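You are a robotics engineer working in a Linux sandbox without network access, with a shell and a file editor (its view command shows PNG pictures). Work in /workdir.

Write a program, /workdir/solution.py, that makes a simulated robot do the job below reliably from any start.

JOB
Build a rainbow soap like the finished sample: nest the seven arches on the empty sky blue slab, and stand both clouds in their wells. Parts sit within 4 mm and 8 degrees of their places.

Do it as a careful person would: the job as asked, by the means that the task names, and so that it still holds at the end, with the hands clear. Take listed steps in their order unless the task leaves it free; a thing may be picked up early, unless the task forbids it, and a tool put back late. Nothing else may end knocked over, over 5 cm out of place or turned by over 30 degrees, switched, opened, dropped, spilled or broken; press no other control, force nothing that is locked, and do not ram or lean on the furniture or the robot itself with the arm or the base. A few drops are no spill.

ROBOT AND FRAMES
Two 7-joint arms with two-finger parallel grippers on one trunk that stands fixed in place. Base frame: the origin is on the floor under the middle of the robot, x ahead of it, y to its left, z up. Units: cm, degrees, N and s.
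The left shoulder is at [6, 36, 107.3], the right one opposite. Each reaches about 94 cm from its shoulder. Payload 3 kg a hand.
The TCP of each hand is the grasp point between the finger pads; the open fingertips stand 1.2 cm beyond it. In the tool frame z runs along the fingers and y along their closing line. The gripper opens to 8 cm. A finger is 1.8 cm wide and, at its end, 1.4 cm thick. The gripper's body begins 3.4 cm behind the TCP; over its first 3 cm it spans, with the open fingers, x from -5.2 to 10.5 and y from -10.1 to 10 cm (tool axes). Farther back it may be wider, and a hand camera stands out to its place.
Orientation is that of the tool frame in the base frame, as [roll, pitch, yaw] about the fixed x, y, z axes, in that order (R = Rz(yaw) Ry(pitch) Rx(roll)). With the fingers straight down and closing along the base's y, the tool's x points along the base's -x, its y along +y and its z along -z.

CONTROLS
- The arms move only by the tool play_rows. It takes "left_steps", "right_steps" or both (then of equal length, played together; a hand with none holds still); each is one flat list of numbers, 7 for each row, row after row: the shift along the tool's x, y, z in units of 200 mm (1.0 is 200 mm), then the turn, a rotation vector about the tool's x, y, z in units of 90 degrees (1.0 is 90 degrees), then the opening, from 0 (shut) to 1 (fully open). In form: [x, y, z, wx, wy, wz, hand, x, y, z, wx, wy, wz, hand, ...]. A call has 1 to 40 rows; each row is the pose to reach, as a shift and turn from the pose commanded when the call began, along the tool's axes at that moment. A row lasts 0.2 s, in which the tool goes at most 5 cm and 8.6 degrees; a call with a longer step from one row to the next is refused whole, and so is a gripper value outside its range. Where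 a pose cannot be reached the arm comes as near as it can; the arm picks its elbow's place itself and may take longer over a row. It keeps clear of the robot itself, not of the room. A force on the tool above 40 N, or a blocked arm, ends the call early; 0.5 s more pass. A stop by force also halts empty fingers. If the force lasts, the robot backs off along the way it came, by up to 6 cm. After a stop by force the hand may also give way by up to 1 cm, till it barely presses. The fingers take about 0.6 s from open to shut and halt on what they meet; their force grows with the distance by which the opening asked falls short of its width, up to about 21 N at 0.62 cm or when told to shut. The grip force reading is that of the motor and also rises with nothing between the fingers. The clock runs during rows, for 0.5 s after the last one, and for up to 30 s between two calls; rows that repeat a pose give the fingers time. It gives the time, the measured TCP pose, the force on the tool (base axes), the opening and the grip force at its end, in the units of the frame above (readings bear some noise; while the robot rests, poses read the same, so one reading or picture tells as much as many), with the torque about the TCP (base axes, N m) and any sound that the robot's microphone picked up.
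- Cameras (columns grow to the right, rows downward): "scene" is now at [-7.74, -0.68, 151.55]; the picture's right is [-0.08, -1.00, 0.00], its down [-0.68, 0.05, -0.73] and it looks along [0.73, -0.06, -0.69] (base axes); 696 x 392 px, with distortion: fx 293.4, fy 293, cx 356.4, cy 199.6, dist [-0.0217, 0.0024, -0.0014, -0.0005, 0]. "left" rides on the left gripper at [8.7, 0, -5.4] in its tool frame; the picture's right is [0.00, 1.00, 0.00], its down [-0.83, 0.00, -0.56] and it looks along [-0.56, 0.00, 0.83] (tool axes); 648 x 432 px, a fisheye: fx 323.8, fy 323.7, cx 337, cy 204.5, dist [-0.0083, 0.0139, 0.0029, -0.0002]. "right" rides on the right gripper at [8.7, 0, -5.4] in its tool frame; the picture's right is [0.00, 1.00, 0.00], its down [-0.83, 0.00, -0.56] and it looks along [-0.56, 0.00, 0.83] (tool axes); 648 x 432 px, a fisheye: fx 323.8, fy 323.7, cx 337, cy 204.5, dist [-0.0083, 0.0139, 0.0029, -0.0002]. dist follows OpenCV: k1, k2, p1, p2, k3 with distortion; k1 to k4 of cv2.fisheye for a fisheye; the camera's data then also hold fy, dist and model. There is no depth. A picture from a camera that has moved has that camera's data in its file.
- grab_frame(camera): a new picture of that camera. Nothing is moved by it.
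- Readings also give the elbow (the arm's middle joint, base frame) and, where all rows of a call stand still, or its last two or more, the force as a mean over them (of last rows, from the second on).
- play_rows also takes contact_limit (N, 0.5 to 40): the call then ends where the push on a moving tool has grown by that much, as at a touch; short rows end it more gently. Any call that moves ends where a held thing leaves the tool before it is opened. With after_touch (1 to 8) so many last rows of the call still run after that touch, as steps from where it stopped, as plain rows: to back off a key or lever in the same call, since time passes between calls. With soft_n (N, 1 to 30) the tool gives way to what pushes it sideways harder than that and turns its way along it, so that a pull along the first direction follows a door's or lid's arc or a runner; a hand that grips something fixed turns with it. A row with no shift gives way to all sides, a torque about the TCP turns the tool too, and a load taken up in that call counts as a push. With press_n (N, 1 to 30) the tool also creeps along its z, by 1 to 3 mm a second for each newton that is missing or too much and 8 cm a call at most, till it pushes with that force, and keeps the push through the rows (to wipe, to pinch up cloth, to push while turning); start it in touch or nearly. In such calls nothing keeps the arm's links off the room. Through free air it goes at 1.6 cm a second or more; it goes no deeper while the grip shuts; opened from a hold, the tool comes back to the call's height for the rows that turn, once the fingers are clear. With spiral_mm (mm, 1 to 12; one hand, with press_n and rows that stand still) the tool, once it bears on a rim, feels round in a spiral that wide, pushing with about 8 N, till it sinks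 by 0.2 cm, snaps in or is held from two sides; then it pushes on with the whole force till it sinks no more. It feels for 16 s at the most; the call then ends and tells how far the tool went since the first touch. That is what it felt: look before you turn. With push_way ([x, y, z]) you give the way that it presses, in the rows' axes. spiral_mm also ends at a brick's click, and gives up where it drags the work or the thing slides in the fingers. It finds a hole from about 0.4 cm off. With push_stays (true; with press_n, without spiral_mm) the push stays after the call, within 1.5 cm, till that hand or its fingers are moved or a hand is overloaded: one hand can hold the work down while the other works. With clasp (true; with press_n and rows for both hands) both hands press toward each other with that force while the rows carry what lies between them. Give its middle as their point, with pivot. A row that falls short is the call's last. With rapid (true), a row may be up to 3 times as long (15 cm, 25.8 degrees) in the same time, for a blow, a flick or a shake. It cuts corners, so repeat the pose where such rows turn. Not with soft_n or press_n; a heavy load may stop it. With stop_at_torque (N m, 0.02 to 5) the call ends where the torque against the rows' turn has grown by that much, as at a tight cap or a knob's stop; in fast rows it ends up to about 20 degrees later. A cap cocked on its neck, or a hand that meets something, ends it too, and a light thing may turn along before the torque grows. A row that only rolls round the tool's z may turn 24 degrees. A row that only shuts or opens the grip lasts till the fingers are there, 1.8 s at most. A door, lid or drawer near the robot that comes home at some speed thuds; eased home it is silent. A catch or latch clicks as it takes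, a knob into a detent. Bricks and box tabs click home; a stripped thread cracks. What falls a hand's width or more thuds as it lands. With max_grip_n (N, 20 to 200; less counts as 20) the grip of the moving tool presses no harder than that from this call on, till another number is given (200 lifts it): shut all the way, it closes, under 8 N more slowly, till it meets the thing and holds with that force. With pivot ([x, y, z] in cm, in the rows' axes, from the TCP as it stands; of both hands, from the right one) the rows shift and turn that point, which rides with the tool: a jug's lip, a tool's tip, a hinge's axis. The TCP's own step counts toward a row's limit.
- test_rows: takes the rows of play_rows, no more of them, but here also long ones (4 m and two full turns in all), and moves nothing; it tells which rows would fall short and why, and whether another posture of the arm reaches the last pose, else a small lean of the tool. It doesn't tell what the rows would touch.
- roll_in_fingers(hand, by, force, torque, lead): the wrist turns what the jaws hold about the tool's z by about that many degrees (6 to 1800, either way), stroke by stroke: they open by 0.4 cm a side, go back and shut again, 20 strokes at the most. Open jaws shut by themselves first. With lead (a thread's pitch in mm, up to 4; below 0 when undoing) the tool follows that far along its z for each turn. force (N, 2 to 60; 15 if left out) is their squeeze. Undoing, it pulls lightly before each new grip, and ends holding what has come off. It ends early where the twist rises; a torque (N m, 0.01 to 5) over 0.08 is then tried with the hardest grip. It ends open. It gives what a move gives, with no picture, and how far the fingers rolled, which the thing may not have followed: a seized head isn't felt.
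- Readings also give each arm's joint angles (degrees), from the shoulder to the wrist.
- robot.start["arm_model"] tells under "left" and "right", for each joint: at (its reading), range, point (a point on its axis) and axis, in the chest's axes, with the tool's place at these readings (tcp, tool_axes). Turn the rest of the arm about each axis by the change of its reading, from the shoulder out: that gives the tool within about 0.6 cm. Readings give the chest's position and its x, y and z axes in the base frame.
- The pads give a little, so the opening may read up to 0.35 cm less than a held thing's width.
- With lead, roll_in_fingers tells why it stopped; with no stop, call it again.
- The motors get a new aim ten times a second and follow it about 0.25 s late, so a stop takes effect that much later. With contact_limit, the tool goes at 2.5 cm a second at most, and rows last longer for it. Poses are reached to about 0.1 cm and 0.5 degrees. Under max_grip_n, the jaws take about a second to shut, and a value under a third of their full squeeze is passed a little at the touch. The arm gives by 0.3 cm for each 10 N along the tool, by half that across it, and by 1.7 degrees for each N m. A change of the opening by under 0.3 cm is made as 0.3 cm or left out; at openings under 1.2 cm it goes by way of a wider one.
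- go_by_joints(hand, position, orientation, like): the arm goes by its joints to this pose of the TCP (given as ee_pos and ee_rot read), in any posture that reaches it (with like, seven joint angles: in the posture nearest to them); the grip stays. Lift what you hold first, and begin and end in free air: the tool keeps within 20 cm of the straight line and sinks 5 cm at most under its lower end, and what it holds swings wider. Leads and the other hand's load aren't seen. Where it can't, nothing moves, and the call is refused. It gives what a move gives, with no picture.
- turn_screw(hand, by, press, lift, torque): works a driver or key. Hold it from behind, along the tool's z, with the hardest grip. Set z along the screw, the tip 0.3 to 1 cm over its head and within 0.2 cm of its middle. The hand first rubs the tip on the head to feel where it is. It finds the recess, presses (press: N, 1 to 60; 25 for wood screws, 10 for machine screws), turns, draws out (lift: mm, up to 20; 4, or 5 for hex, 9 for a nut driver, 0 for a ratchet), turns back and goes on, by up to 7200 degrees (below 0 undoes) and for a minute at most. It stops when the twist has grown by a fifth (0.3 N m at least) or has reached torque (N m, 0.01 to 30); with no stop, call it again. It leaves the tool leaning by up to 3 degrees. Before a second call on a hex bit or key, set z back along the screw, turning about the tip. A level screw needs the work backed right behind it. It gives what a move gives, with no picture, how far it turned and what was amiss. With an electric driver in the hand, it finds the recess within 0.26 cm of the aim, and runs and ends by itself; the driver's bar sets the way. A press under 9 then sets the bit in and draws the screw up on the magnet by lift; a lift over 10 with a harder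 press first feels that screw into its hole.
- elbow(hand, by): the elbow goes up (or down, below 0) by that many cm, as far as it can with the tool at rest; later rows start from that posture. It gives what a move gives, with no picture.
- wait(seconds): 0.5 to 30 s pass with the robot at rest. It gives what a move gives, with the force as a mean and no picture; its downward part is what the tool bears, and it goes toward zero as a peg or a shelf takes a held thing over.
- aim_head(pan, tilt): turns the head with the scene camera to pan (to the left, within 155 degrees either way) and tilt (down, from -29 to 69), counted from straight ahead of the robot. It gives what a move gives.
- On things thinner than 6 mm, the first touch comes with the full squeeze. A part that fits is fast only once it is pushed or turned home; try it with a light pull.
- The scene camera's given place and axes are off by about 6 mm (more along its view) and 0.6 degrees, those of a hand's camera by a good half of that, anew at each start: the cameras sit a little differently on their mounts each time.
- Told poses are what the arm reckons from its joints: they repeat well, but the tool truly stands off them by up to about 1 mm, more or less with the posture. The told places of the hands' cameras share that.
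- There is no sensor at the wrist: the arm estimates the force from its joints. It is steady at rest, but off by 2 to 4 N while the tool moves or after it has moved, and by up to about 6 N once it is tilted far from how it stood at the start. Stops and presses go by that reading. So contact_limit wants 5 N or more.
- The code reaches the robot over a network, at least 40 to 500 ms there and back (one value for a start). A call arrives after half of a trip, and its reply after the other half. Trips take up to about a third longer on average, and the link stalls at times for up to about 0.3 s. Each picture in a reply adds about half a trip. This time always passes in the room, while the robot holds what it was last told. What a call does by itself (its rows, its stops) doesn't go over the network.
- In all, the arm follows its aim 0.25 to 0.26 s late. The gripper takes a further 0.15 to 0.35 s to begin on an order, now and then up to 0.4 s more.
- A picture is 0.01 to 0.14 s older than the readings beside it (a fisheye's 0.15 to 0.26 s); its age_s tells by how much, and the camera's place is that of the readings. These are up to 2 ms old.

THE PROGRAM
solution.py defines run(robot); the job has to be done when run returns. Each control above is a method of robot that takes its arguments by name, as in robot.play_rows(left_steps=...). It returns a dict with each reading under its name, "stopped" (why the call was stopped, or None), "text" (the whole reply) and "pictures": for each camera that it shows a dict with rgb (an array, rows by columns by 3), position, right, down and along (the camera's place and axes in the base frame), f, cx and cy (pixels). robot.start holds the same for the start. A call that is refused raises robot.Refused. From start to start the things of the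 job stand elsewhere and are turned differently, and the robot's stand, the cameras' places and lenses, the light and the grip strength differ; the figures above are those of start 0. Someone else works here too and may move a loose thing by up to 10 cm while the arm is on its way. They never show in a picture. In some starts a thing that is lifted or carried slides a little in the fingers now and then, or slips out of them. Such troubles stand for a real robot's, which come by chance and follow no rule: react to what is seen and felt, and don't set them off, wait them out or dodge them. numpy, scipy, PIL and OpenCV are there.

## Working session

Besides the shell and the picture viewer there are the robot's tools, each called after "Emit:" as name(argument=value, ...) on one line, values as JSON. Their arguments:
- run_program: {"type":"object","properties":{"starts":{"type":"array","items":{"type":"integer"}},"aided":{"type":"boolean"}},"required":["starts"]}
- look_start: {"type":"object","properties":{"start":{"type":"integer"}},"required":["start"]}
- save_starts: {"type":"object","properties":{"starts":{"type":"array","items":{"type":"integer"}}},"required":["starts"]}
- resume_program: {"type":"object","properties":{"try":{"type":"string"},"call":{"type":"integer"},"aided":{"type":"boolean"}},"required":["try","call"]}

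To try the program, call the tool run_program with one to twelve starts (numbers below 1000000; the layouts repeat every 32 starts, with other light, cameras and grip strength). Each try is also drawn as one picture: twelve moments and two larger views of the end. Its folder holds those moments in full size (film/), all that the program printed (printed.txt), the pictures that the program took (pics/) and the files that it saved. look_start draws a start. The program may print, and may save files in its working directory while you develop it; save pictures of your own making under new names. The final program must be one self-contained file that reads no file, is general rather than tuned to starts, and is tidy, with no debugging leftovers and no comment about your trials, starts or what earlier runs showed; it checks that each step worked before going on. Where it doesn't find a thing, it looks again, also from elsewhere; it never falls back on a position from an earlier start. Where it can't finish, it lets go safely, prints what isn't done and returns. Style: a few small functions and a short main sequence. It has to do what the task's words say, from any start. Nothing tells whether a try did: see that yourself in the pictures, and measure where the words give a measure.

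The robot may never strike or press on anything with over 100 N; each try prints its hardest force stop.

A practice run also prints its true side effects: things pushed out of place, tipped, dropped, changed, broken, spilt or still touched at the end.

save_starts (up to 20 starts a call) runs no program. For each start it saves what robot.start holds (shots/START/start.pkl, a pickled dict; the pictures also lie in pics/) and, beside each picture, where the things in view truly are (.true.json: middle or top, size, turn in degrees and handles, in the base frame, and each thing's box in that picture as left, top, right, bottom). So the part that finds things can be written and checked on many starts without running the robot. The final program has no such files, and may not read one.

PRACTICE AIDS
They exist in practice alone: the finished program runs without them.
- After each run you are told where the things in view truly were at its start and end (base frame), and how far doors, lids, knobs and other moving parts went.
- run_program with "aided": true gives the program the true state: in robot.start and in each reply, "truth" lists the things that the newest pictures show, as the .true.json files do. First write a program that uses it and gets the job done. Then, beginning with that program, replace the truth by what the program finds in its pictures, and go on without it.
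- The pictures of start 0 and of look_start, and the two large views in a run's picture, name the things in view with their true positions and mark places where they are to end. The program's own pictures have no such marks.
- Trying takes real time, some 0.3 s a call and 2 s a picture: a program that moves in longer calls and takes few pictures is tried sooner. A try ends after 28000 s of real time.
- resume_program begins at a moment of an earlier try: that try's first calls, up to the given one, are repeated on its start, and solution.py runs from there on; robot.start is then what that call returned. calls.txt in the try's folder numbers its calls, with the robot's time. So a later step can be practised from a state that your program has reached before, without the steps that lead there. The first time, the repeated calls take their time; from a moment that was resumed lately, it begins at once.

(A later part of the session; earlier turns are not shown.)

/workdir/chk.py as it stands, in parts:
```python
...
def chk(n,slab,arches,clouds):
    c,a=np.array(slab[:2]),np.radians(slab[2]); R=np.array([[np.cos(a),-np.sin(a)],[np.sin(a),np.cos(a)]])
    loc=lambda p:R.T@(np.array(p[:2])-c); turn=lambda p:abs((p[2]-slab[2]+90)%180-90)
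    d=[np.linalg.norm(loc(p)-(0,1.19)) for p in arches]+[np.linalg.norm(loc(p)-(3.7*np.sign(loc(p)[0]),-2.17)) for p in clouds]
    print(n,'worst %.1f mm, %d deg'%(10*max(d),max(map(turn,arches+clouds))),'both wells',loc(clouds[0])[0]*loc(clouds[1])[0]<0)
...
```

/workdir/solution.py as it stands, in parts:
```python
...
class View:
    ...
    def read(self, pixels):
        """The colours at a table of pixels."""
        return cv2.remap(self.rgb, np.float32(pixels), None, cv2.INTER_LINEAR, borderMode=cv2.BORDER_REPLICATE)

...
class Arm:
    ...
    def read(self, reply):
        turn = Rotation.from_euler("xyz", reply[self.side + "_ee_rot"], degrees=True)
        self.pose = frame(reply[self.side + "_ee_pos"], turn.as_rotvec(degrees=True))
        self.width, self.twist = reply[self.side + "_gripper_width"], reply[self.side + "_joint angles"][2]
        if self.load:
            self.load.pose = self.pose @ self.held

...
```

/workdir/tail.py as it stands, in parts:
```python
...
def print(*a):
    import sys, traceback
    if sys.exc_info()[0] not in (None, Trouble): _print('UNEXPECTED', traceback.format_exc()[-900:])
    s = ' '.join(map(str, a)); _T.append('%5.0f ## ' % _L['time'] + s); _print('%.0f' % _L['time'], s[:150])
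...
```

View /workdir/v/a.png

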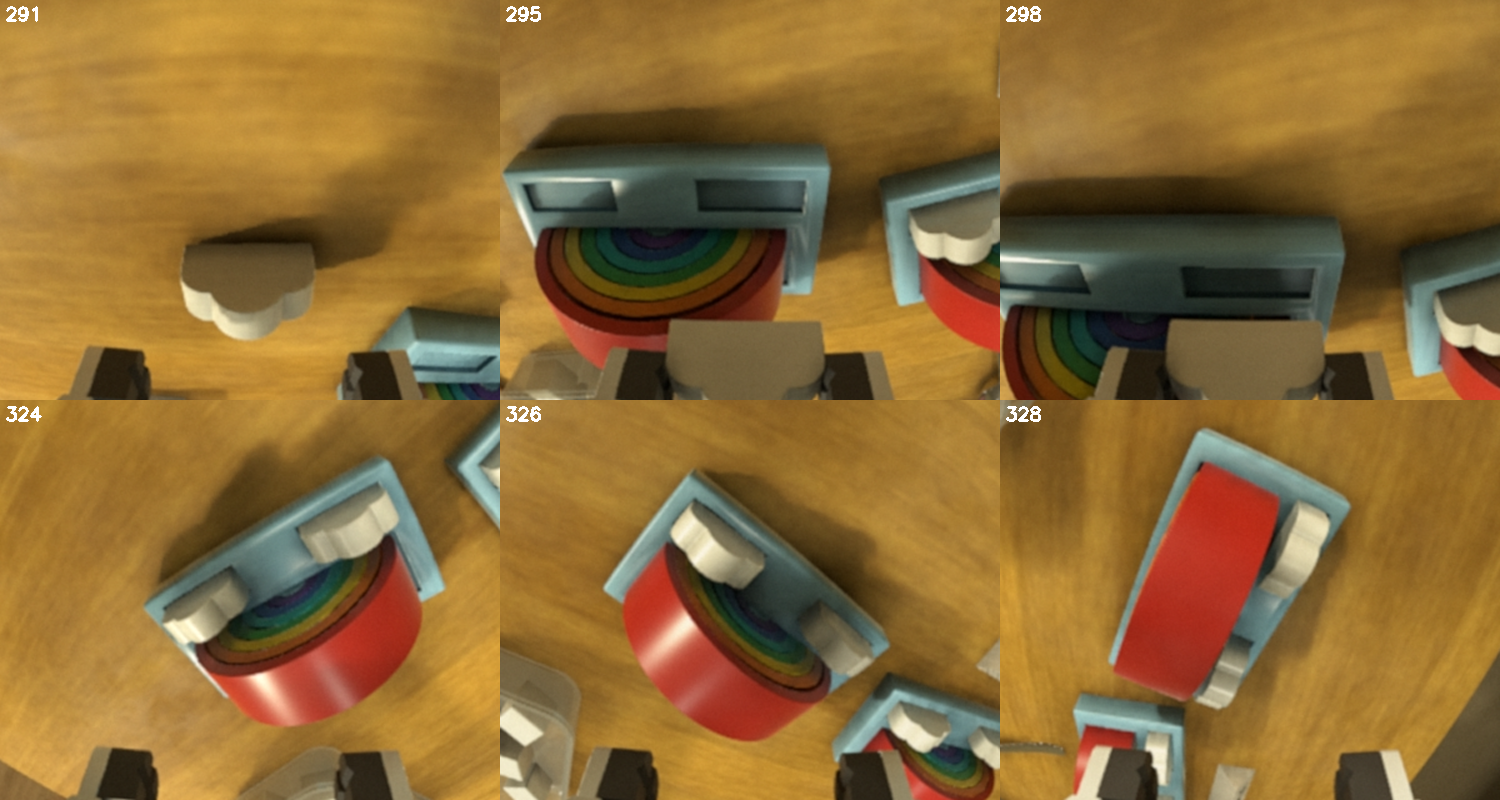

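Emit:
run_program(starts=[270,271,272,273,274,275,278,279,282,283,285])

```text
start 270: the program ran to its end; ended at 396 s after 178 calls; force stops 0; side effects: none; picture: runs/056_start270/film.png
truly, at the start (base frame, cm): sky blue soap slab middle [75.3, -11.0, 77.1], turned -87.0 degrees; purple soap arch middle [77.6, -23.8, 76.7], turned -180.0 degrees; blue soap arch middle [64.6, 1.9, 77.0], turned 21.0 degrees; teal soap arch middle [70.3, -26.8, 77.4], turned -172.0 degrees; green soap arch middle [58.1, -0.1, 77.7], turned -87.0 degrees; yellow soap arch middle [60.5, -26.9, 78.0], turned -64.0 degrees; orange soap arch middle [58.1, -11.4, 78.4], turned -91.0 degrees; red soap arch middle [57.1, 12.6, 78.7], turned 83.0 degrees; soap cloud middle [65.2, -5.9, 77.3], turned -126.0 degrees; soap cloud middle [63.0, -13.4, 77.3], turned -68.0 degrees; sample sign middle [65.8, 14.3, 77.1], turned -109.0 degrees; finished rainbow soap middle [74.9, 10.1, 79.4], turned -90.0 degrees; pouring jug middle [92.5, 27.0, 83.2], turned -155.0 degrees; spoon middle [90.5, 13.0, 76.9], turned 12.0 degrees
truly, at the end (base frame, cm): sky blue soap slab middle [73.8, -11.1, 77.1], turned -86.0 degrees; purple soap arch middle [75.0, -11.1, 78.1], turned -86.0 degrees; blue soap arch middle [75.0, -11.1, 78.4], turned 94.0 degrees; teal soap arch middle [75.0, -11.1, 78.8], turned -86.0 degrees; green soap arch middle [75.0, -11.1, 79.1], turned -86.0 degrees; yellow soap arch middle [75.0, -11.0, 79.4], turned -86.0 degrees; orange soap arch middle [74.9, -11.1, 79.8], turned -86.0 degrees; red soap arch middle [75.0, -11.1, 80.1], turned 94.0 degrees; soap cloud middle [71.4, -7.6, 78.7], turned -86.0 degrees; soap cloud middle [71.9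, -14.9, 78.7], turned -86.0 degrees

start 271: the program ran to its end; ended at 450 s after 194 calls; force stops 0; side effects: none; picture: runs/056_start271/film.png
truly, at the start (base frame, cm): sky blue soap slab middle [70.2, 0.7, 77.1], turned -93.0 degrees; purple soap arch middle [71.1, -9.9, 76.7], turned 143.0 degrees; blue soap arch middle [55.9, 14.3, 77.0], turned -6.0 degrees; teal soap arch middle [70.6, -17.9, 77.4], turned 101.0 degrees; green soap arch middle [53.3, 7.0, 77.7], turned -107.0 degrees; yellow soap arch middle [60.5, -16.5, 78.0], turned -68.0 degrees; orange soap arch middle [54.0, -4.4, 78.4], turned -93.0 degrees; red soap arch middle [62.8, 30.3, 78.7], turned -3.0 degrees; soap cloud middle [59.3, 5.1, 77.3], turned 97.0 degrees; soap cloud middle [62.2, -0.7, 77.3], turned 74.0 degrees; finished rainbow soap middle [69.9, 18.1, 79.4], turned -94.0 degrees; soap base cube middle [78.9, -11.0, 77.8], turned 5.0 degrees; sample sign middle [62.7, 13.7, 77.1], turned -86.0 degrees; soap base cube middle [80.0, -6.1, 77.8], turned -28.0 degrees; soap base cube middle [82.9, -10.3, 77.8], turned 33.0 degrees; soap cube tub middle [84.5, -8.0, 78.2], turned 3.0 degrees
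truly, at the end (base frame, cm): sky blue soap slab middle [68.9, 0.7, 77.1], turned -94.0 degrees; purple soap arch middle [70.1, 0.6, 78.1], turned 87.0 degrees; blue soap arch middle [70.1, 0.6, 78.4], turned -94.0 degrees; teal soap arch middle [70.1, 0.6, 78.8], turned 87.0 degrees; green soap arch middle [70.1, 0.5, 79.1], turned -93.0 degrees; yellow soap arch middle [70.1, 0.6, 79.4], turned -93.0 degrees; orange soap arch middle [70.1, 0.6, 79.8], turned -94.0 degrees; red soap arch middle [70.1, 0.6, 80.1], turned -94.0 degrees; soap cloud middle [67.0, 4.5, 78.7], turned 86.0 degrees; soap cloud middle [66.5, -2.9, 78.7], turned 87.0 degrees

start 272: the program ran to its end; ended at 526 s after 238 calls; force stops 0; side effects: none; picture: runs/056_start272/film.png
truly, at the start (base frame, cm): sky blue soap slab middle [74.6, -3.0, 77.1], turned -87.0 degrees; purple soap arch middle [72.4, -17.2, 76.7], turned 110.0 degrees; blue soap arch middle [66.9, 6.2, 77.0], turned -98.0 degrees; teal soap arch middle [75.4, -22.8, 77.4], turned 3.0 degrees; green soap arch middle [60.1, 7.1, 77.7], turned -90.0 degrees; yellow soap arch middle [58.9, -23.1, 78.0], turned -158.0 degrees; orange soap arch middle [58.4, -7.1, 78.4], turned -76.0 degrees; red soap arch middle [59.9, 20.8, 78.7], turned -81.0 degrees; soap cloud middle [65.3, -1.5, 77.3], turned -93.0 degrees; soap cloud middle [64.3, -8.9, 77.3], turned -83.0 degrees; sample sign middle [67.0, 19.8, 77.1], turned -97.0 degrees; finished rainbow soap middle [74.2, 14.5, 79.4], turned -90.0 degrees; soap base cube middle [83.9, -16.0, 77.8], turned 5.0 degrees; soap base cube middle [85.0, -11.1, 77.8], turned -28.0 degrees; soap base cube middle [87.9, -15.3, 77.8], turned 33.0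 degrees; soap cube tub middle [89.5, -13.0, 78.2], turned 3.0 degrees
truly, at the end (base frame, cm): sky blue soap slab middle [73.5, -2.9, 77.1], turned -86.0 degrees; blue soap arch middle [74.7, -2.8, 78.4], turned -86.0 degrees; teal soap arch middle [74.7, -2.9, 78.8], turned 94.0 degrees; green soap arch middle [74.7, -2.9, 79.1], turned -86.0 degrees; yellow soap arch middle [74.7, -2.9, 79.4], turned -86.0 degrees; orange soap arch middle [74.7, -2.9, 79.8], turned -86.0 degrees; red soap arch middle [74.7, -2.8, 80.1], turned -86.0 degrees; soap cloud middle [71.1, 0.6, 78.7], turned -86.0 degrees; soap cloud middle [71.7, -6.7, 78.7], turned -86.0 degrees; sample sign middle [67.0, 19.8, 77.1], turned -97.0 degrees
Trouble: the red arch is not where it was.
Trouble: the cloud slipped out of the fingers.

start 273: the program ran to its end; ended at 381 s after 182 calls; force stops 0; side effects: none; picture: runs/056_start273/film.png
truly, at the start (base frame, cm): sky blue soap slab middle [69.1, -7.3, 77.1], turned -93.0 degrees; purple soap arch middle [50.7, -17.7, 76.7], turned 118.0 degrees; blue soap arch middle [60.2, 1.2, 77.0], turned -78.0 degrees; teal soap arch middle [70.6, -26.0, 77.4], turned 147.0 degrees; green soap arch middle [51.6, 4.6, 77.7], turned -91.0 degrees; yellow soap arch middle [58.8, -28.4, 78.0], turned -156.0 degrees; orange soap arch middle [52.8, -8.1, 78.4], turned -92.0 degrees; red soap arch middle [61.4, 26.4, 78.7], turned 41.0 degrees; soap cloud middle [62.2, -4.9, 77.3], turned -97.0 degrees; soap cloud middle [57.9, -16.4, 77.3], turned -75.0 degrees; sample sign middle [59.0, 11.3, 77.1], turned -92.0 degrees; finished rainbow soap middle [70.3, 11.8, 79.4], turned -87.0 degrees; soap base cube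 middle [78.9, -21.0, 77.8], turned 5.0 degrees; soap base cube middle [80.0, -16.1, 77.8], turned -28.0 degrees
truly, at the end (base frame, cm): sky blue soap slab middle [67.7, -7.0, 77.1], turned -92.0 degrees; purple soap arch middle [68.9, -7.1, 78.1], turned 88.0 degrees; blue soap arch middle [68.9, -7.1, 78.4], turned -92.0 degrees; teal soap arch middle [68.9, -7.0, 78.8], turned -92.0 degrees; green soap arch middle [68.9, -7.1, 79.1], turned -92.0 degrees; yellow soap arch middle [68.9, -7.1, 79.4], turned -92.0 degrees; orange soap arch middle [68.9, -7.0, 79.8], turned -92.0 degrees; red soap arch middle [68.9, -7.1, 80.1], turned 88.0 degrees; soap cloud middle [65.5, -10.6, 78.7], turned -91.0 degrees; soap cloud middle [65.6, -3.2, 78.7], turned -92.0 degrees

start 274: the program ran to its end; ended at 450 s after 219 calls; force stops 0; side effects: none; picture: runs/056_start274/film.png
truly, at the start (base frame, cm): sky blue soap slab middle [74.9, -15.8, 77.1], turned -93.0 degrees; purple soap arch middle [64.9, -15.5, 76.7], turned 86.0 degrees; blue soap arch middle [63.2, -8.5, 77.0], turned -69.0 degrees; teal soap arch middle [66.2, -24.1, 77.4], turned -74.0 degrees; green soap arch middle [58.7, 1.9, 77.7], turned 63.0 degrees; yellow soap arch middle [59.1, -29.4, 78.0], turned -75.0 degrees; orange soap arch middle [59.0, -18.0, 78.4], turned -91.0 degrees; red soap arch middle [62.6, 18.5, 78.7], turned 141.0 degrees; soap cloud middle [54.0, -21.2, 77.3], turned -97.0 degrees; soap cloud middle [71.7, -33.8, 77.3], turned -168.0 degrees; sample sign middle [65.9, 6.8, 77.1], turned -95.0 degrees; finished rainbow soap middle [74.2, 4.5, 79.4], turned -90.0 degrees; pouring jug middle [92.5, 22.0, 83.2], turned -155.0 degrees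; spoon middle [90.5, 8.0, 76.9], turned 12.0 degrees; soap base cube middle [83.9, -26.0, 77.8], turned 5.0 degrees; soap base cube middle [85.0, -21.1, 77.8], turned -28.0 degrees
truly, at the end (base frame, cm): sky blue soap slab middle [74.5, -23.7, 77.1], turned -92.0 degrees; blue soap arch middle [75.8, -23.7, 78.4], turned -91.0 degrees; teal soap arch middle [75.8, -23.8, 78.8], turned -91.0 degrees; green soap arch middle [75.8, -23.7, 79.1], turned 89.0 degrees; yellow soap arch middle [75.8, -23.7, 79.4], turned -92.0 degrees; orange soap arch middle [75.8, -23.7, 79.8], turned -92.0 degrees; red soap arch middle [75.7, -23.8, 80.1], turned 89.0 degrees; soap cloud middle [72.4, -20.0, 78.7], turned 88.0 degrees; soap cloud middle [72.3, -27.3, 78.7], turned 89.0 degrees
Trouble: the slab is not where it was.

start 275: the program ran to its end; ended at 425 s after 203 calls; force stops 0; side effects: none; picture: runs/056_start275/film.png
truly, at the start (base frame, cm): sky blue soap slab middle [74.9, -7.7, 77.1], turned -86.0 degrees; purple soap arch middle [73.8, -26.4, 76.7], turned 150.0 degrees; blue soap arch middle [65.7, -22.0, 77.0], turned -131.0 degrees; teal soap arch middle [66.3, -13.7, 77.4], turned -105.0 degrees; green soap arch middle [60.1, -0.7, 77.7], turned -90.0 degrees; yellow soap arch middle [57.0, -23.8, 78.0], turned 100.0 degrees; orange soap arch middle [58.7, -11.8, 78.4], turned -89.0 degrees; red soap arch middle [60.6, 11.6, 78.7], turned -122.0 degrees; soap cloud middle [67.9, -5.0, 77.3], turned -85.0 degrees; soap cloud middle [74.0, -19.1, 77.3], turned -22.0 degrees; sample sign middle [68.0, 11.5, 77.1], turned -90.0 degrees; finished rainbow soap middle [74.2, 9.5, 79.4], turned -90.0 degrees; pouring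 jug middle [92.5, 27.0, 83.2], turned -155.0 degrees; soap base cube middle [83.9, -21.0, 77.8], turned 5.0 degrees; spoon middle [90.5, 13.0, 76.9], turned 12.0 degrees; soap base cube middle [85.0, -16.1, 77.8], turned -28.0 degrees
truly, at the end (base frame, cm): sky blue soap slab middle [73.1, -8.1, 77.1], turned -85.0 degrees; purple soap arch middle [74.4, -8.0, 78.1], turned -85.0 degrees; blue soap arch middle [74.4, -8.1, 78.4], turned -85.0 degrees; teal soap arch middle [74.3, -8.0, 78.8], turned -86.0 degrees; green soap arch middle [74.4, -8.0, 79.1], turned -85.0 degrees; yellow soap arch middle [74.3, -8.0, 79.4], turned 94.0 degrees; orange soap arch middle [74.4, -8.0, 79.8], turned -85.0 degrees; red soap arch middle [74.3, -8.0, 80.1], turned -85.0 degrees; soap cloud middle [70.7, -4.6, 78.7], turned -85.0 degrees; soap cloud middle [71.3, -11.9, 78.7], turned -85.0 degrees
Trouble: the purple arch is not where it was.

start 278: the program ran to its end; ended at 647 s after 289 calls; force stops 0; side effects: none; picture: runs/056_start278/film.png
truly, at the start (base frame, cm): sky blue soap slab middle [79.5, 3.2, 77.1], turned -82.0 degrees; purple soap arch middle [71.8, -8.8, 76.7], turned 176.0 degrees; blue soap arch middle [70.2, 10.1, 77.0], turned -96.0 degrees; teal soap arch middle [72.8, -16.9, 77.4], turned 123.0 degrees; green soap arch middle [64.4, 6.0, 77.7], turned -95.0 degrees; yellow soap arch middle [63.3, -18.4, 78.0], turned -91.0 degrees; orange soap arch middle [63.0, -3.9, 78.4], turned -96.0 degrees; red soap arch middle [65.6, 23.5, 78.7], turned -113.0 degrees; soap cloud middle [72.1, -1.2, 77.3], turned -84.0 degrees; soap cloud middle [80.0, -11.4, 77.3], turned -136.0 degrees; sample sign middle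 [73.0, 21.5, 77.1], turned -90.0 degrees; finished rainbow soap middle [80.1, 21.4, 79.4], turned -94.0 degrees; pouring jug middle [97.5, 37.0, 83.2], turned -155.0 degrees; soap base cube middle [88.9, -11.0, 77.8], turned 5.0 degrees
truly, at the end (base frame, cm): sky blue soap slab middle [76.7, 2.6, 77.1], turned -82.0 degrees; purple soap arch middle [77.9, 2.7, 78.1], turned 98.0 degrees; blue soap arch middle [77.9, 2.7, 78.4], turned -82.0 degrees; teal soap arch middle [77.8, 2.8, 78.8], turned 98.0 degrees; green soap arch middle [77.9, 2.7, 79.1], turned -82.0 degrees; yellow soap arch middle [77.9, 2.7, 79.4], turned -82.0 degrees; orange soap arch middle [77.9, 2.7, 79.8], turned -82.0 degrees; red soap arch middle [77.9, 2.8, 80.1], turned -82.0 degrees; soap cloud middle [75.1, -1.4, 78.7], turned -82.0 degrees; soap cloud middle [74.1, 5.9, 78.7], turned -83.0 degrees
Trouble: the left hand was stopped on its way.
Trouble: the teal arch slipped out of the fingers.

start 279: the program ran to its end; ended at 432 s after 209 calls; force stops 0; side effects: none; picture: runs/056_start279/film.png
truly, at the start (base frame, cm): sky blue soap slab middle [79.4, -2.6, 77.1], turned -98.0 degrees; purple soap arch middle [73.4, -15.2, 76.7], turned -96.0 degrees; blue soap arch middle [70.6, -0.6, 77.0], turned -101.0 degrees; teal soap arch middle [80.8, -16.3, 77.4], turned 2.0 degrees; green soap arch middle [64.1, 14.8, 77.7], turned -129.0 degrees; yellow soap arch middle [64.4, -21.9, 78.0], turned 105.0 degrees; orange soap arch middle [64.3, 1.4, 78.4], turned -83.0 degrees; red soap arch middle [65.5, 27.7, 78.7], turned -116.0 degrees; soap cloud middle [64.7, -10.0, 77.3], turned 69.0 degrees; soap cloud middle [69.0, -9.8, 77.3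], turned -76.0 degrees; sample sign middle [72.3, 14.2, 77.1], turned -80.0 degrees; finished rainbow soap middle [80.0, 16.1, 79.4], turned -96.0 degrees; soap base cube middle [88.9, -16.0, 77.8], turned 5.0 degrees
truly, at the end (base frame, cm): sky blue soap slab middle [76.9, -2.5, 77.1], turned -95.0 degrees; blue soap arch middle [78.1, -2.6, 78.4], turned 85.0 degrees; teal soap arch middle [78.1, -2.7, 78.8], turned 84.0 degrees; green soap arch middle [78.1, -2.6, 79.1], turned -96.0 degrees; yellow soap arch middle [78.1, -2.6, 79.4], turned 85.0 degrees; orange soap arch middle [78.1, -2.6, 79.8], turned -95.0 degrees; red soap arch middle [78.1, -2.6, 80.1], turned -95.0 degrees; soap cloud middle [74.4, -6.0, 78.7], turned -95.0 degrees; soap cloud middle [75.1, 1.4, 78.7], turned -95.0 degrees

start 282: the program ran to its end; ended at 597 s after 260 calls; force stops 0; side effects: none; picture: runs/056_start282/film.png
truly, at the start (base frame, cm): sky blue soap slab middle [79.3, -5.4, 77.1], turned -87.0 degrees; purple soap arch middle [80.8, -20.1, 76.7], turned -142.0 degrees; blue soap arch middle [70.4, 2.5, 77.0], turned -69.0 degrees; teal soap arch middle [75.8, -28.3, 77.4], turned -82.0 degrees; green soap arch middle [62.5, 1.4, 77.7], turned 146.0 degrees; yellow soap arch middle [65.8, -27.6, 78.0], turned 37.0 degrees; orange soap arch middle [64.0, -13.0, 78.4], turned -91.0 degrees; red soap arch middle [63.8, 15.8, 78.7], turned -94.0 degrees; soap cloud middle [68.6, -19.6, 77.3], turned 102.0 degrees; soap cloud middle [70.2, -10.4, 77.3], turned 177.0 degrees; sample sign middle [69.9, 15.2, 77.1], turned -86.0 degrees; finished rainbow soap middle [79.2, 9.5, 79.4], turned -90.0 degrees
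truly, at the end (base frame, cm): sky blue soap slab middle [75.9, -5.8, 77.1], turned -87.0 degrees; purple soap arch middle [77.1, -5.7, 78.1], turned -87.0 degrees; blue soap arch middle [77.1, -5.7, 78.4], turned -87.0 degrees; teal soap arch middle [77.1, -5.8, 78.8], turned -87.0 degrees; green soap arch middle [77.1, -5.7, 79.1], turned 93.0 degrees; yellow soap arch middle [77.1, -5.7, 79.4], turned 93.0 degrees; orange soap arch middle [77.1, -5.7, 79.8], turned -87.0 degrees; red soap arch middle [77.1, -5.8, 80.1], turned -87.0 degrees; soap cloud middle [73.6, -2.2, 78.7], turned 93.0 degrees; soap cloud middle [74.0, -9.7, 78.7], turned -87.0 degrees
Trouble: the yellow arch slipped out of the fingers.

start 283: the program ran to its end; ended at 797 s after 323 calls; force stops 0; side effects: none; picture: runs/056_start283/film.png
truly, at the start (base frame, cm): sky blue soap slab middle [75.1, 6.8, 77.1], turned -92.0 degrees; purple soap arch middle [73.7, -3.3, 76.7], turned -80.0 degrees; blue soap arch middle [65.8, 18.2, 77.0], turned -83.0 degrees; teal soap arch middle [74.0, -12.1, 77.4], turned -89.0 degrees; green soap arch middle [57.6, 19.2, 77.7], turned 20.0 degrees; yellow soap arch middle [59.1, -12.4, 78.0], turned -99.0 degrees; orange soap arch middle [58.7, 0.1, 78.4], turned -98.0 degrees; red soap arch middle [65.7, 38.6, 78.7], turned 89.0 degrees; soap cloud middle [64.0, 9.2, 77.3], turned -128.0 degrees; soap cloud middle [65.8, -0.9, 77.3], turned -42.0 degrees; sample sign middle [67.0, 27.4, 77.1], turned -80.0 degrees; finished rainbow soap middle [74.2, 24.5, 79.4], turned -90.0 degrees; soap base cube middle [83.9, -6.0, 77.8], turned 5.0 degrees; soap base cube middle [87.9, -5.3, 77.8], turned 33.0 degrees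; soap base cube middle [85.0, -1.1, 77.8], turned -28.0 degrees; soap cube tub middle [89.5, -3.0, 78.2], turned 3.0 degrees
truly, at the end (base frame, cm): sky blue soap slab middle [73.7, 6.9, 77.1], turned -92.0 degrees; purple soap arch middle [75.0, 6.9, 78.1], turned -92.0 degrees; blue soap arch middle [75.0, 6.9, 78.4], turned -92.0 degrees; teal soap arch middle [75.0, 7.0, 78.8], turned -92.0 degrees; green soap arch middle [74.9, 6.9, 79.1], turned -92.0 degrees; yellow soap arch middle [75.0, 6.9, 79.4], turned -92.0 degrees; orange soap arch middle [75.0, 6.9, 79.8], turned -92.0 degrees; red soap arch middle [74.9, 6.9, 80.1], turned 88.0 degrees; soap cloud middle [71.7, 10.7, 78.7], turned -92.0 degrees; soap cloud middle [71.5, 3.3, 78.7], turned -92.0 degrees; sample sign middle [67.0, 27.4, 77.1], turned -80.0 degrees
Trouble: the blue arch slipped out of the fingers.
Trouble: the teal arch slipped out of the fingers.
Trouble: the teal arch slipped out of the fingers.
Trouble: the red arch slipped out of the fingers.

start 285: the program ran to its end; ended at 602 s after 252 calls; force stops 0; side effects: none; picture: runs/056_start285/film.png
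truly, at the start (base frame, cm): sky blue soap slab middle [83.8, -4.1, 77.1], turned -89.0 degrees; purple soap arch middle [76.5, -18.9, 76.7], turned -24.0 degrees; blue soap arch middle [77.0, 8.0, 77.0], turned -98.0 degrees; teal soap arch middle [74.2, -1.1, 77.4], turned -1.0 degrees; green soap arch middle [66.6, 7.4, 77.7], turned -92.0 degrees; yellow soap arch middle [68.5, -21.3, 78.0], turned -110.0 degrees; orange soap arch middle [67.6, -9.4, 78.4], turned -89.0 degrees; red soap arch middle [69.1, 23.9, 78.7], turned -77.0 degrees; soap cloud middle [82.8, -20.9, 77.3], turned -115.0 degrees; soap cloud middle [75.6, -8.0, 77.3], turned -77.0 degrees; sample sign middle [76.4, 20.3, 77.1], turned -68.0 degrees; finished rainbow soap middle [84.7, 16.3, 79.4], turned -92.0 degrees
truly, at the end (base frame, cm): sky blue soap slab middle [76.3, -4.2, 77.1], turned -89.0 degrees; purple soap arch middle [77.5, -4.1, 78.1], turned 91.0 degrees; blue soap arch middle [77.4, -4.2, 78.4], turned -88.0 degrees; teal soap arch middle [77.5, -4.2, 78.8], turned -89.0 degrees; green soap arch middle [77.5, -4.2, 79.1], turned -89.0 degrees; yellow soap arch middle [77.5, -4.2, 79.4], turned -89.0 degrees; orange soap arch middle [77.5, -4.2, 79.8], turned -89.0 degrees; red soap arch middle [77.5, -4.1, 80.1], turned -89.0 degrees; soap cloud middle [74.2, -7.9, 78.7], turned -88.0 degrees; soap cloud middle [74.1, -0.6, 78.7], turned 91.0 degrees
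Trouble: the teal arch is not where it was.
```

```bash
cd /workdir && python3 - <<'E'
from chk import chk
chk(270,(73.8,-11.1,-86),[(75,-11.1,-86),(75,-11.0,-86),(74.9,-11.1,-86)],[(71.4,-7.6,-86),(71.9,-14.9,-86)])
chk(271,(68.9,.7,-94),[(70.1,.6,87),(70.1,.5,-93),(70.1,.6,-94)],[(67,4.5,86),(66.5,-2.9,87)])
chk(272,(73.5,-2.9,-86),[(74.7,-2.8,-86),(74.7,-2.9,94)],[(71.1,.6,-86),(71.7,-6.7,-86)])
chk(273,(67.7,-7,-92),[(68.9,-7.1,88),(68.9,-7,-92)],[(65.5,-10.6,-91),(65.6,-3.2,-92)])
chk(274,(74.5,-23.7,-92),[(75.8,-23.7,-91),(75.8,-23.8,-91),(75.7,-23.8,89)],[(72.4,-20,88),(72.3,-27.3,89)])
chk(275,(73.1,-8.1,-85),[(74.4,-8,-85),(74.4,-8.1,-85),(74.3,-8,-86)],[(70.7,-4.6,-85),(71.3,-11.9,-85)])
chk(278,(76.7,2.6,-82),[(77.9,2.7,98),(77.8,2.8,98),(77.9,2.8,-82)],[(75.1,-1.4,-82),(74.1,5.9,-83)])
chk(279,(76.9,-2.5,-95),[(78.1,-2.6,85),(78.1,-2.7,84)],[(74.4,-6,-95),(75.1,1.4,-95)])
chk(282,(75.9,-5.8,-87),[(77.1,-5.7,-87),(77.1,-5.8,-87)],[(73.6,-2.2,93),(74,-9.7,-87)])
chk(283,(73.7,6.9,-92),[(75,6.9,-92),(75,7,-92),(74.9,6.9,88)],[(71.7,10.7,-92),(71.5,3.3,-92)])
chk(285,(76.3,-4.2,-89),[(77.5,-4.1,91),(77.4,-4.2,-88),(77.5,-4.2,-89)],[(74.2,-7.9,-88),(74.1,-.6,91)])
E
python3 - <<'E'
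import glob,cv2,numpy as np
rows=[]
for run in ('056_start272','056_start274','056_start279'):
    fs=sorted(glob.glob(f'/workdir/runs/{run}/pics/*.png'),key=lambda f:int(f.split('/')[-1].split('_')[0]))[-3:]
    ims=[cv2.resize(cv2.imread(f)[0:300,130:530],None,fx=1.25,fy=1.25,interpolation=cv2.INTER_CUBIC) for f in fs]
    ims=[np.clip(255*(im/255.)**0.7,0,255).astype(np.uint8) for im in ims]
    cv2.putText(ims[0],run,(5,20),0,.6,(255,255,255),2); rows.append(np.hstack(ims))
cv2.imwrite('/workdir/v/a.png',np.vstack(rows))
E
for d in runs/054_* runs/055_* runs/056_*; do echo "$d slips $(grep -c slipped $d/printed.txt) stops $(grep -c 'was stopped' $d/printed.txt) moved $(grep -c 'not where' $d/printed.txt) notdone $(grep -c 'Not done' $d/printed.txt) other $(grep -v -e slipped -e 'was stopped' -e 'not where' $d/printed.txt | grep -c .) $(md5sum < $d/solution.py | cut -c1-8)"; done
```

```text
270 worst 1.2 mm, 0 deg both wells True
271 worst 1.2 mm, 1 deg both wells True
272 worst 1.1 mm, 0 deg both wells True
273 worst 1.0 mm, 1 deg both wells True
274 worst 1.3 mm, 1 deg both wells True
275 worst 1.5 mm, 1 deg both wells True
278 worst 0.9 mm, 1 deg both wells True
279 worst 1.0 mm, 1 deg both wells True
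282 worst 1.2 mm, 0 deg both wells True
283 worst 1.8 mm, 0 deg both wells True
285 worst 0.9 mm, 1 deg both wells True
runs/054_start198 slips 0 stops 1 moved 0 notdone 0 other 0 b29a4fe3
runs/054_start200 slips 4 stops 0 moved 0 notdone 0 other 0 b29a4fe3
runs/054_start205 slips 3 stops 0 moved 0 notdone 0 other 0 b29a4fe3
runs/054_start212 slips 0 stops 0 moved 1 notdone 0 other 0 b29a4fe3
runs/054_start213 slips 1 stops 0 moved 0 notdone 0 other 0 b29a4fe3
runs/054_start216 slips 0 stops 0 moved 0 notdone 0 other 0 b29a4fe3
runs/054_start217 slips 0 stops 0 moved 1 notdone 0 other 0 b29a4fe3
runs/054_start220 slips 0 stops 0 moved 0 notdone 0 other 0 b29a4fe3
runs/054_start222 slips 0 stops 0 moved 0 notdone 0 other 0 b29a4fe3
runs/054_start223 slips 4 stops 0 moved 0 notdone 0 other 0 b29a4fe3
runs/055_start256 slips 1 stops 1 moved 0 notdone 0 other 0 b29a4fe3
runs/055_start257 slips 0 stops 0 moved 1 notdone 0 other 0 b29a4fe3
runs/055_start258 slips 1 stops 0 moved 0 notdone 0 other 0 b29a4fe3
runs/055_start259 slips 0 stops 0 moved 0 notdone 0 other 0 b29a4fe3
runs/055_start260 slips 1 stops 0 moved 1 notdone 0 other 0 b29a4fe3
runs/055_start261 slips 1 stops 0 moved 1 notdone 0 other 0 b29a4fe3
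runs/055_start263 slips 0 stops 0 moved 1 notdone 0 other 0 b29a4fe3
runs/055_start265 slips 1 stops 0 moved 0 notdone 0 other 0 b29a4fe3
runs/055_start266 slips 0 stops 0 moved 0 notdone 0 other 0 b29a4fe3
runs/055_start267 slips 4 stops 0 moved 0 notdone 0 other 0 b29a4fe3
runs/055_start268 slips 0 stops 0 moved 0 notdone 0 other 0 b29a4fe3
runs/056_start270 slips 0 stops 0 moved 0 notdone 0 other 0 b29a4fe3
runs/056_start271 slips 0 stops 0 moved 0 notdone 0 other 0 b29a4fe3
runs/056_start272 slips 1 stops 0 moved 1 notdone 0 other 0 b29a4fe3
runs/056_start273 slips 0 stops 0 moved 0 notdone 0 other 0 b29a4fe3
runs/056_start274 slips 0 stops 0 moved 1 notdone 0 other 0 b29a4fe3
runs/056_start275 slips 0 stops 0 moved 1 notdone 0 other 0 b29a4fe3
runs/056_start278 slips 1 stops 1 moved 0 notdone 0 other 0 b29a4fe3
runs/056_start279 slips 0 stops 0 moved 0 notdone 0 other 0 b29a4fe3
runs/056_start282 slips 1 stops 0 moved 0 notdone 0 other 0 b29a4fe3
runs/056_start283 slips 4 stops 0 moved 0 notdone 0 other 0 b29a4fe3
runs/056_start285 slips 0 stops 0 moved 1 notdone 0 other 0 b29a4fe3
```

View /workdir/v/a.png

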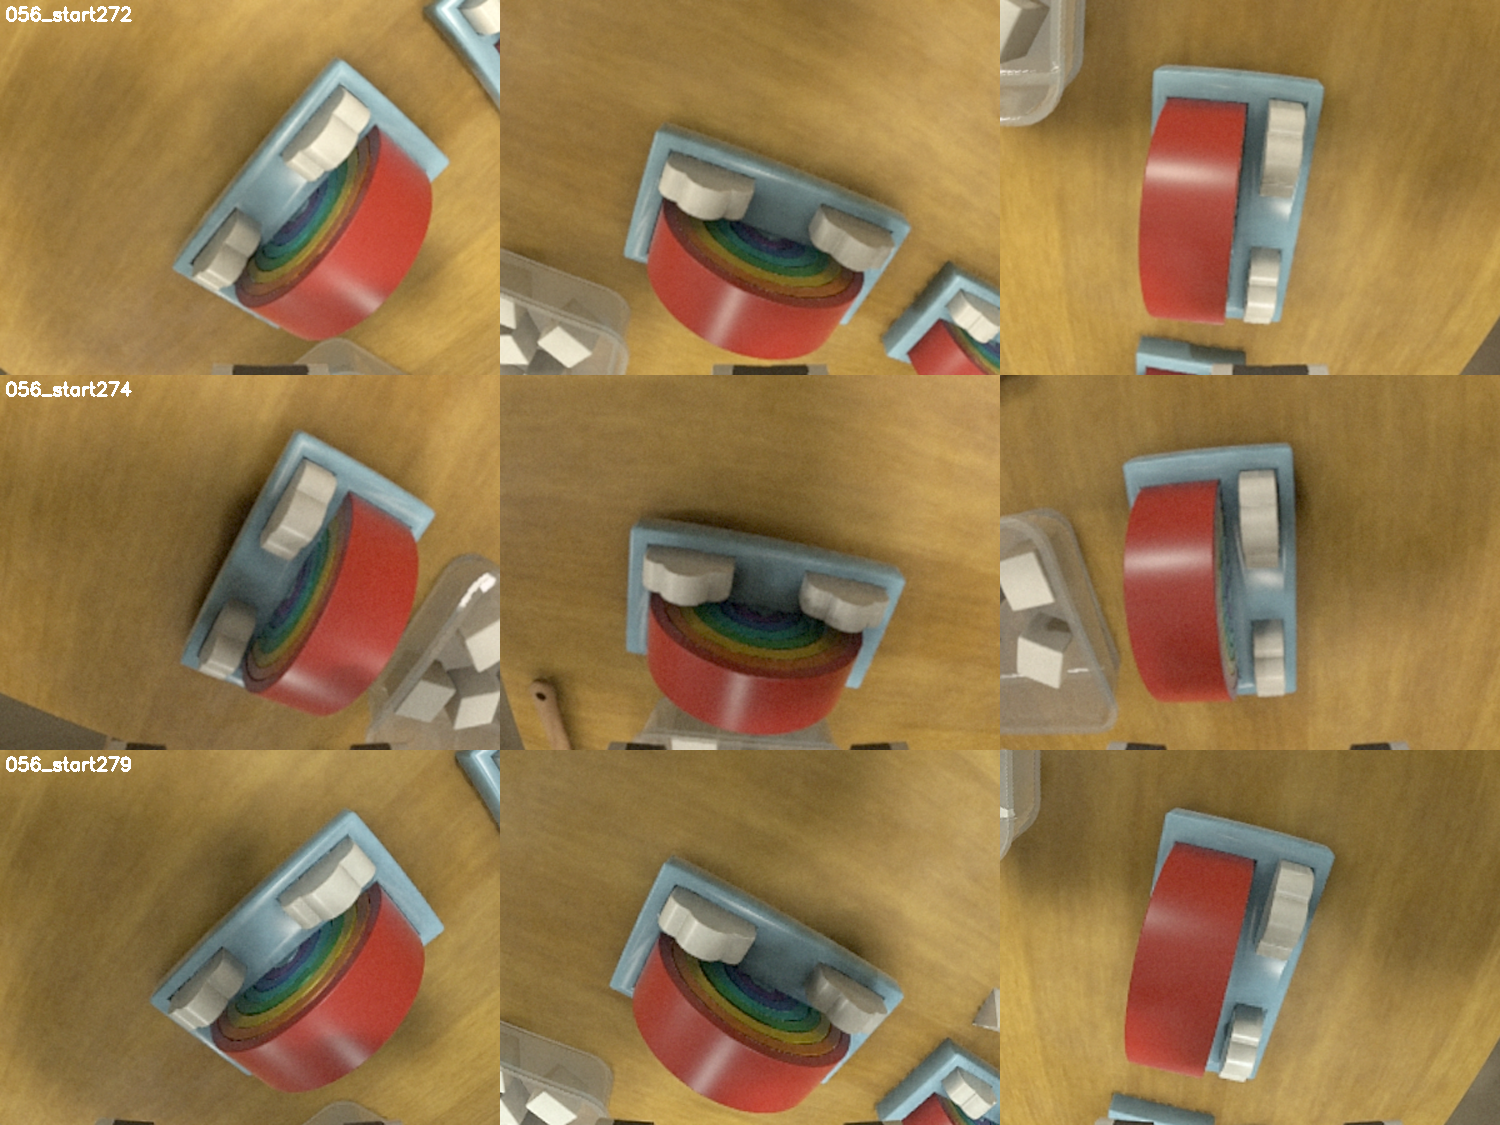

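```bash
cd /workdir && python3 - <<'E'
import glob,cv2,numpy as np
ims=[]
for n in (257,258,259,260,263,265,266,268):
    fs=sorted(glob.glob(f'/workdir/runs/055_start{n}/pics/*.png'),key=lambda f:int(f.split('/')[-1].split('_')[0]))[-3:]
    for f in fs[:2]:
        im=np.clip(255*(cv2.imread(f)[0:300,140:520]/255.)**0.7,0,255).astype(np.uint8)
        cv2.putText(im,str(n),(5,20),0,.6,(255,255,255),2); ims.append(im)
cv2.imwrite('/workdir/v/a.png',np.vstack([np.hstack(ims[i:i+4]) for i in range(0,16,4)]))
E
md5sum solution.py; grep -nE "open\(|pickle|truth|imwrite|np\.save|np\.load" solution.py; python3 -c "import ast;ast.parse(open('solution.py').read());print('ok')"
```

```text
b29a4fe3b61f09e7d4abfdb4cba7fb86  solution.py
ok
```

View /workdir/v/a.png

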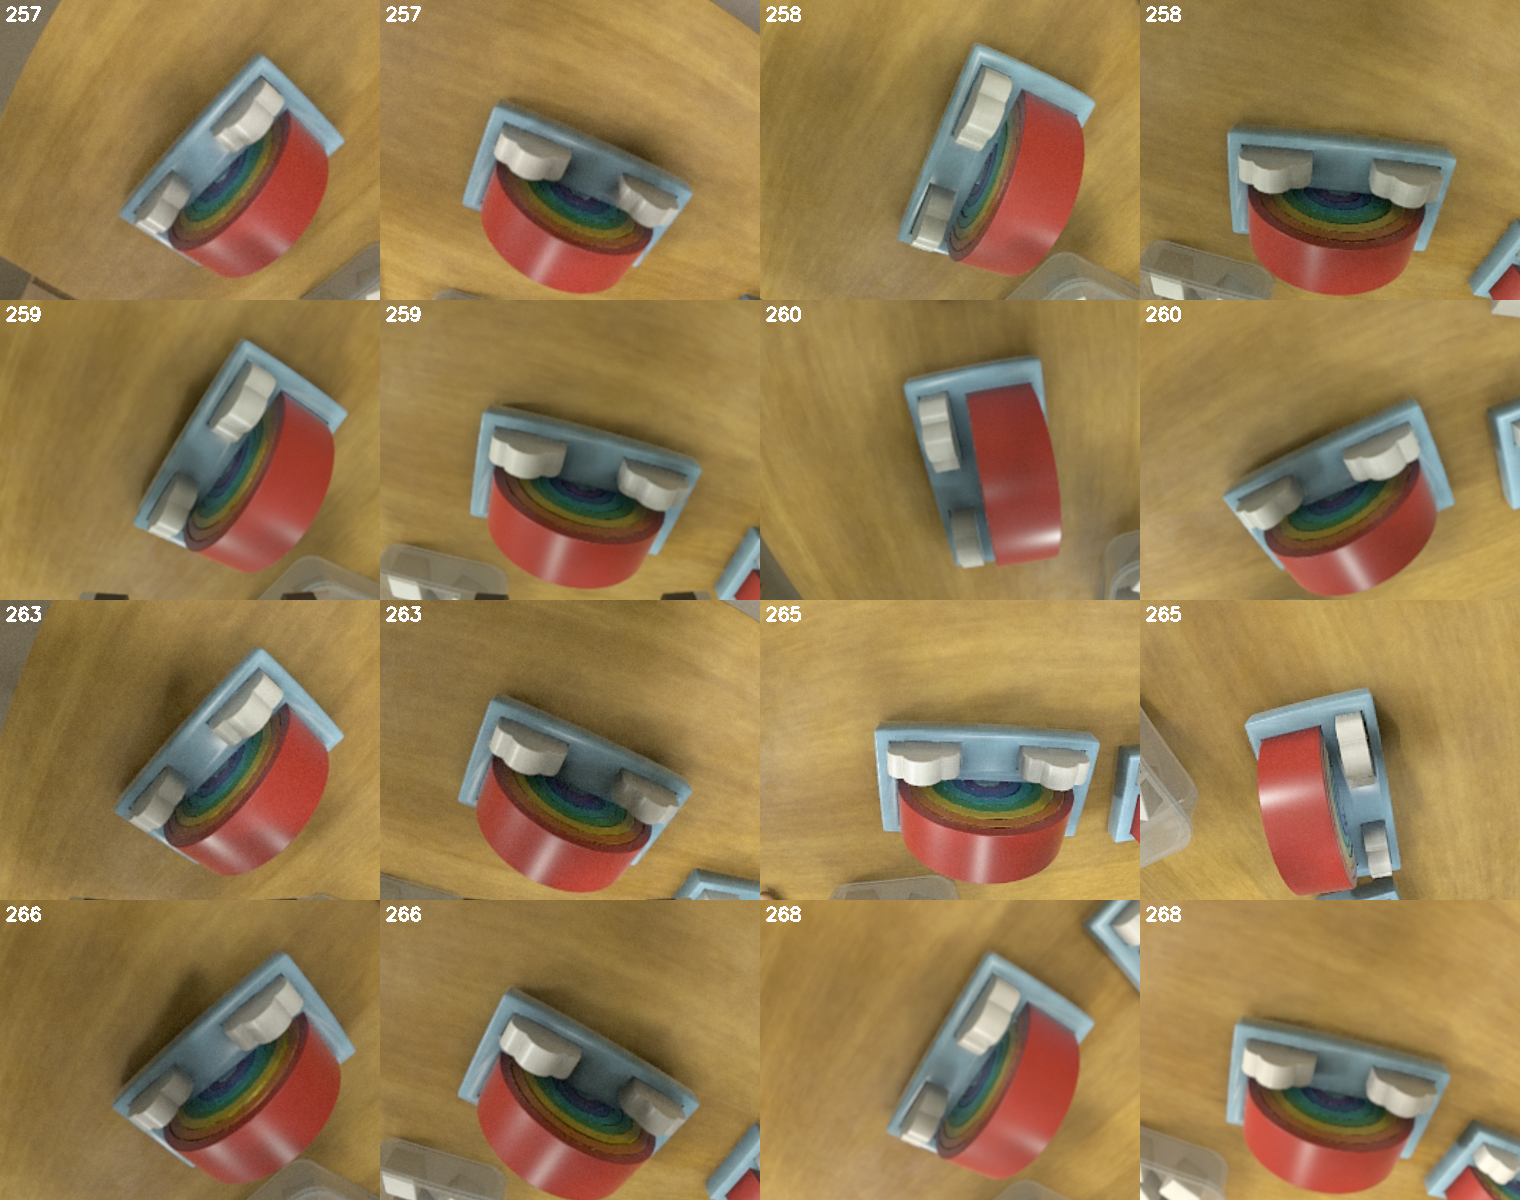

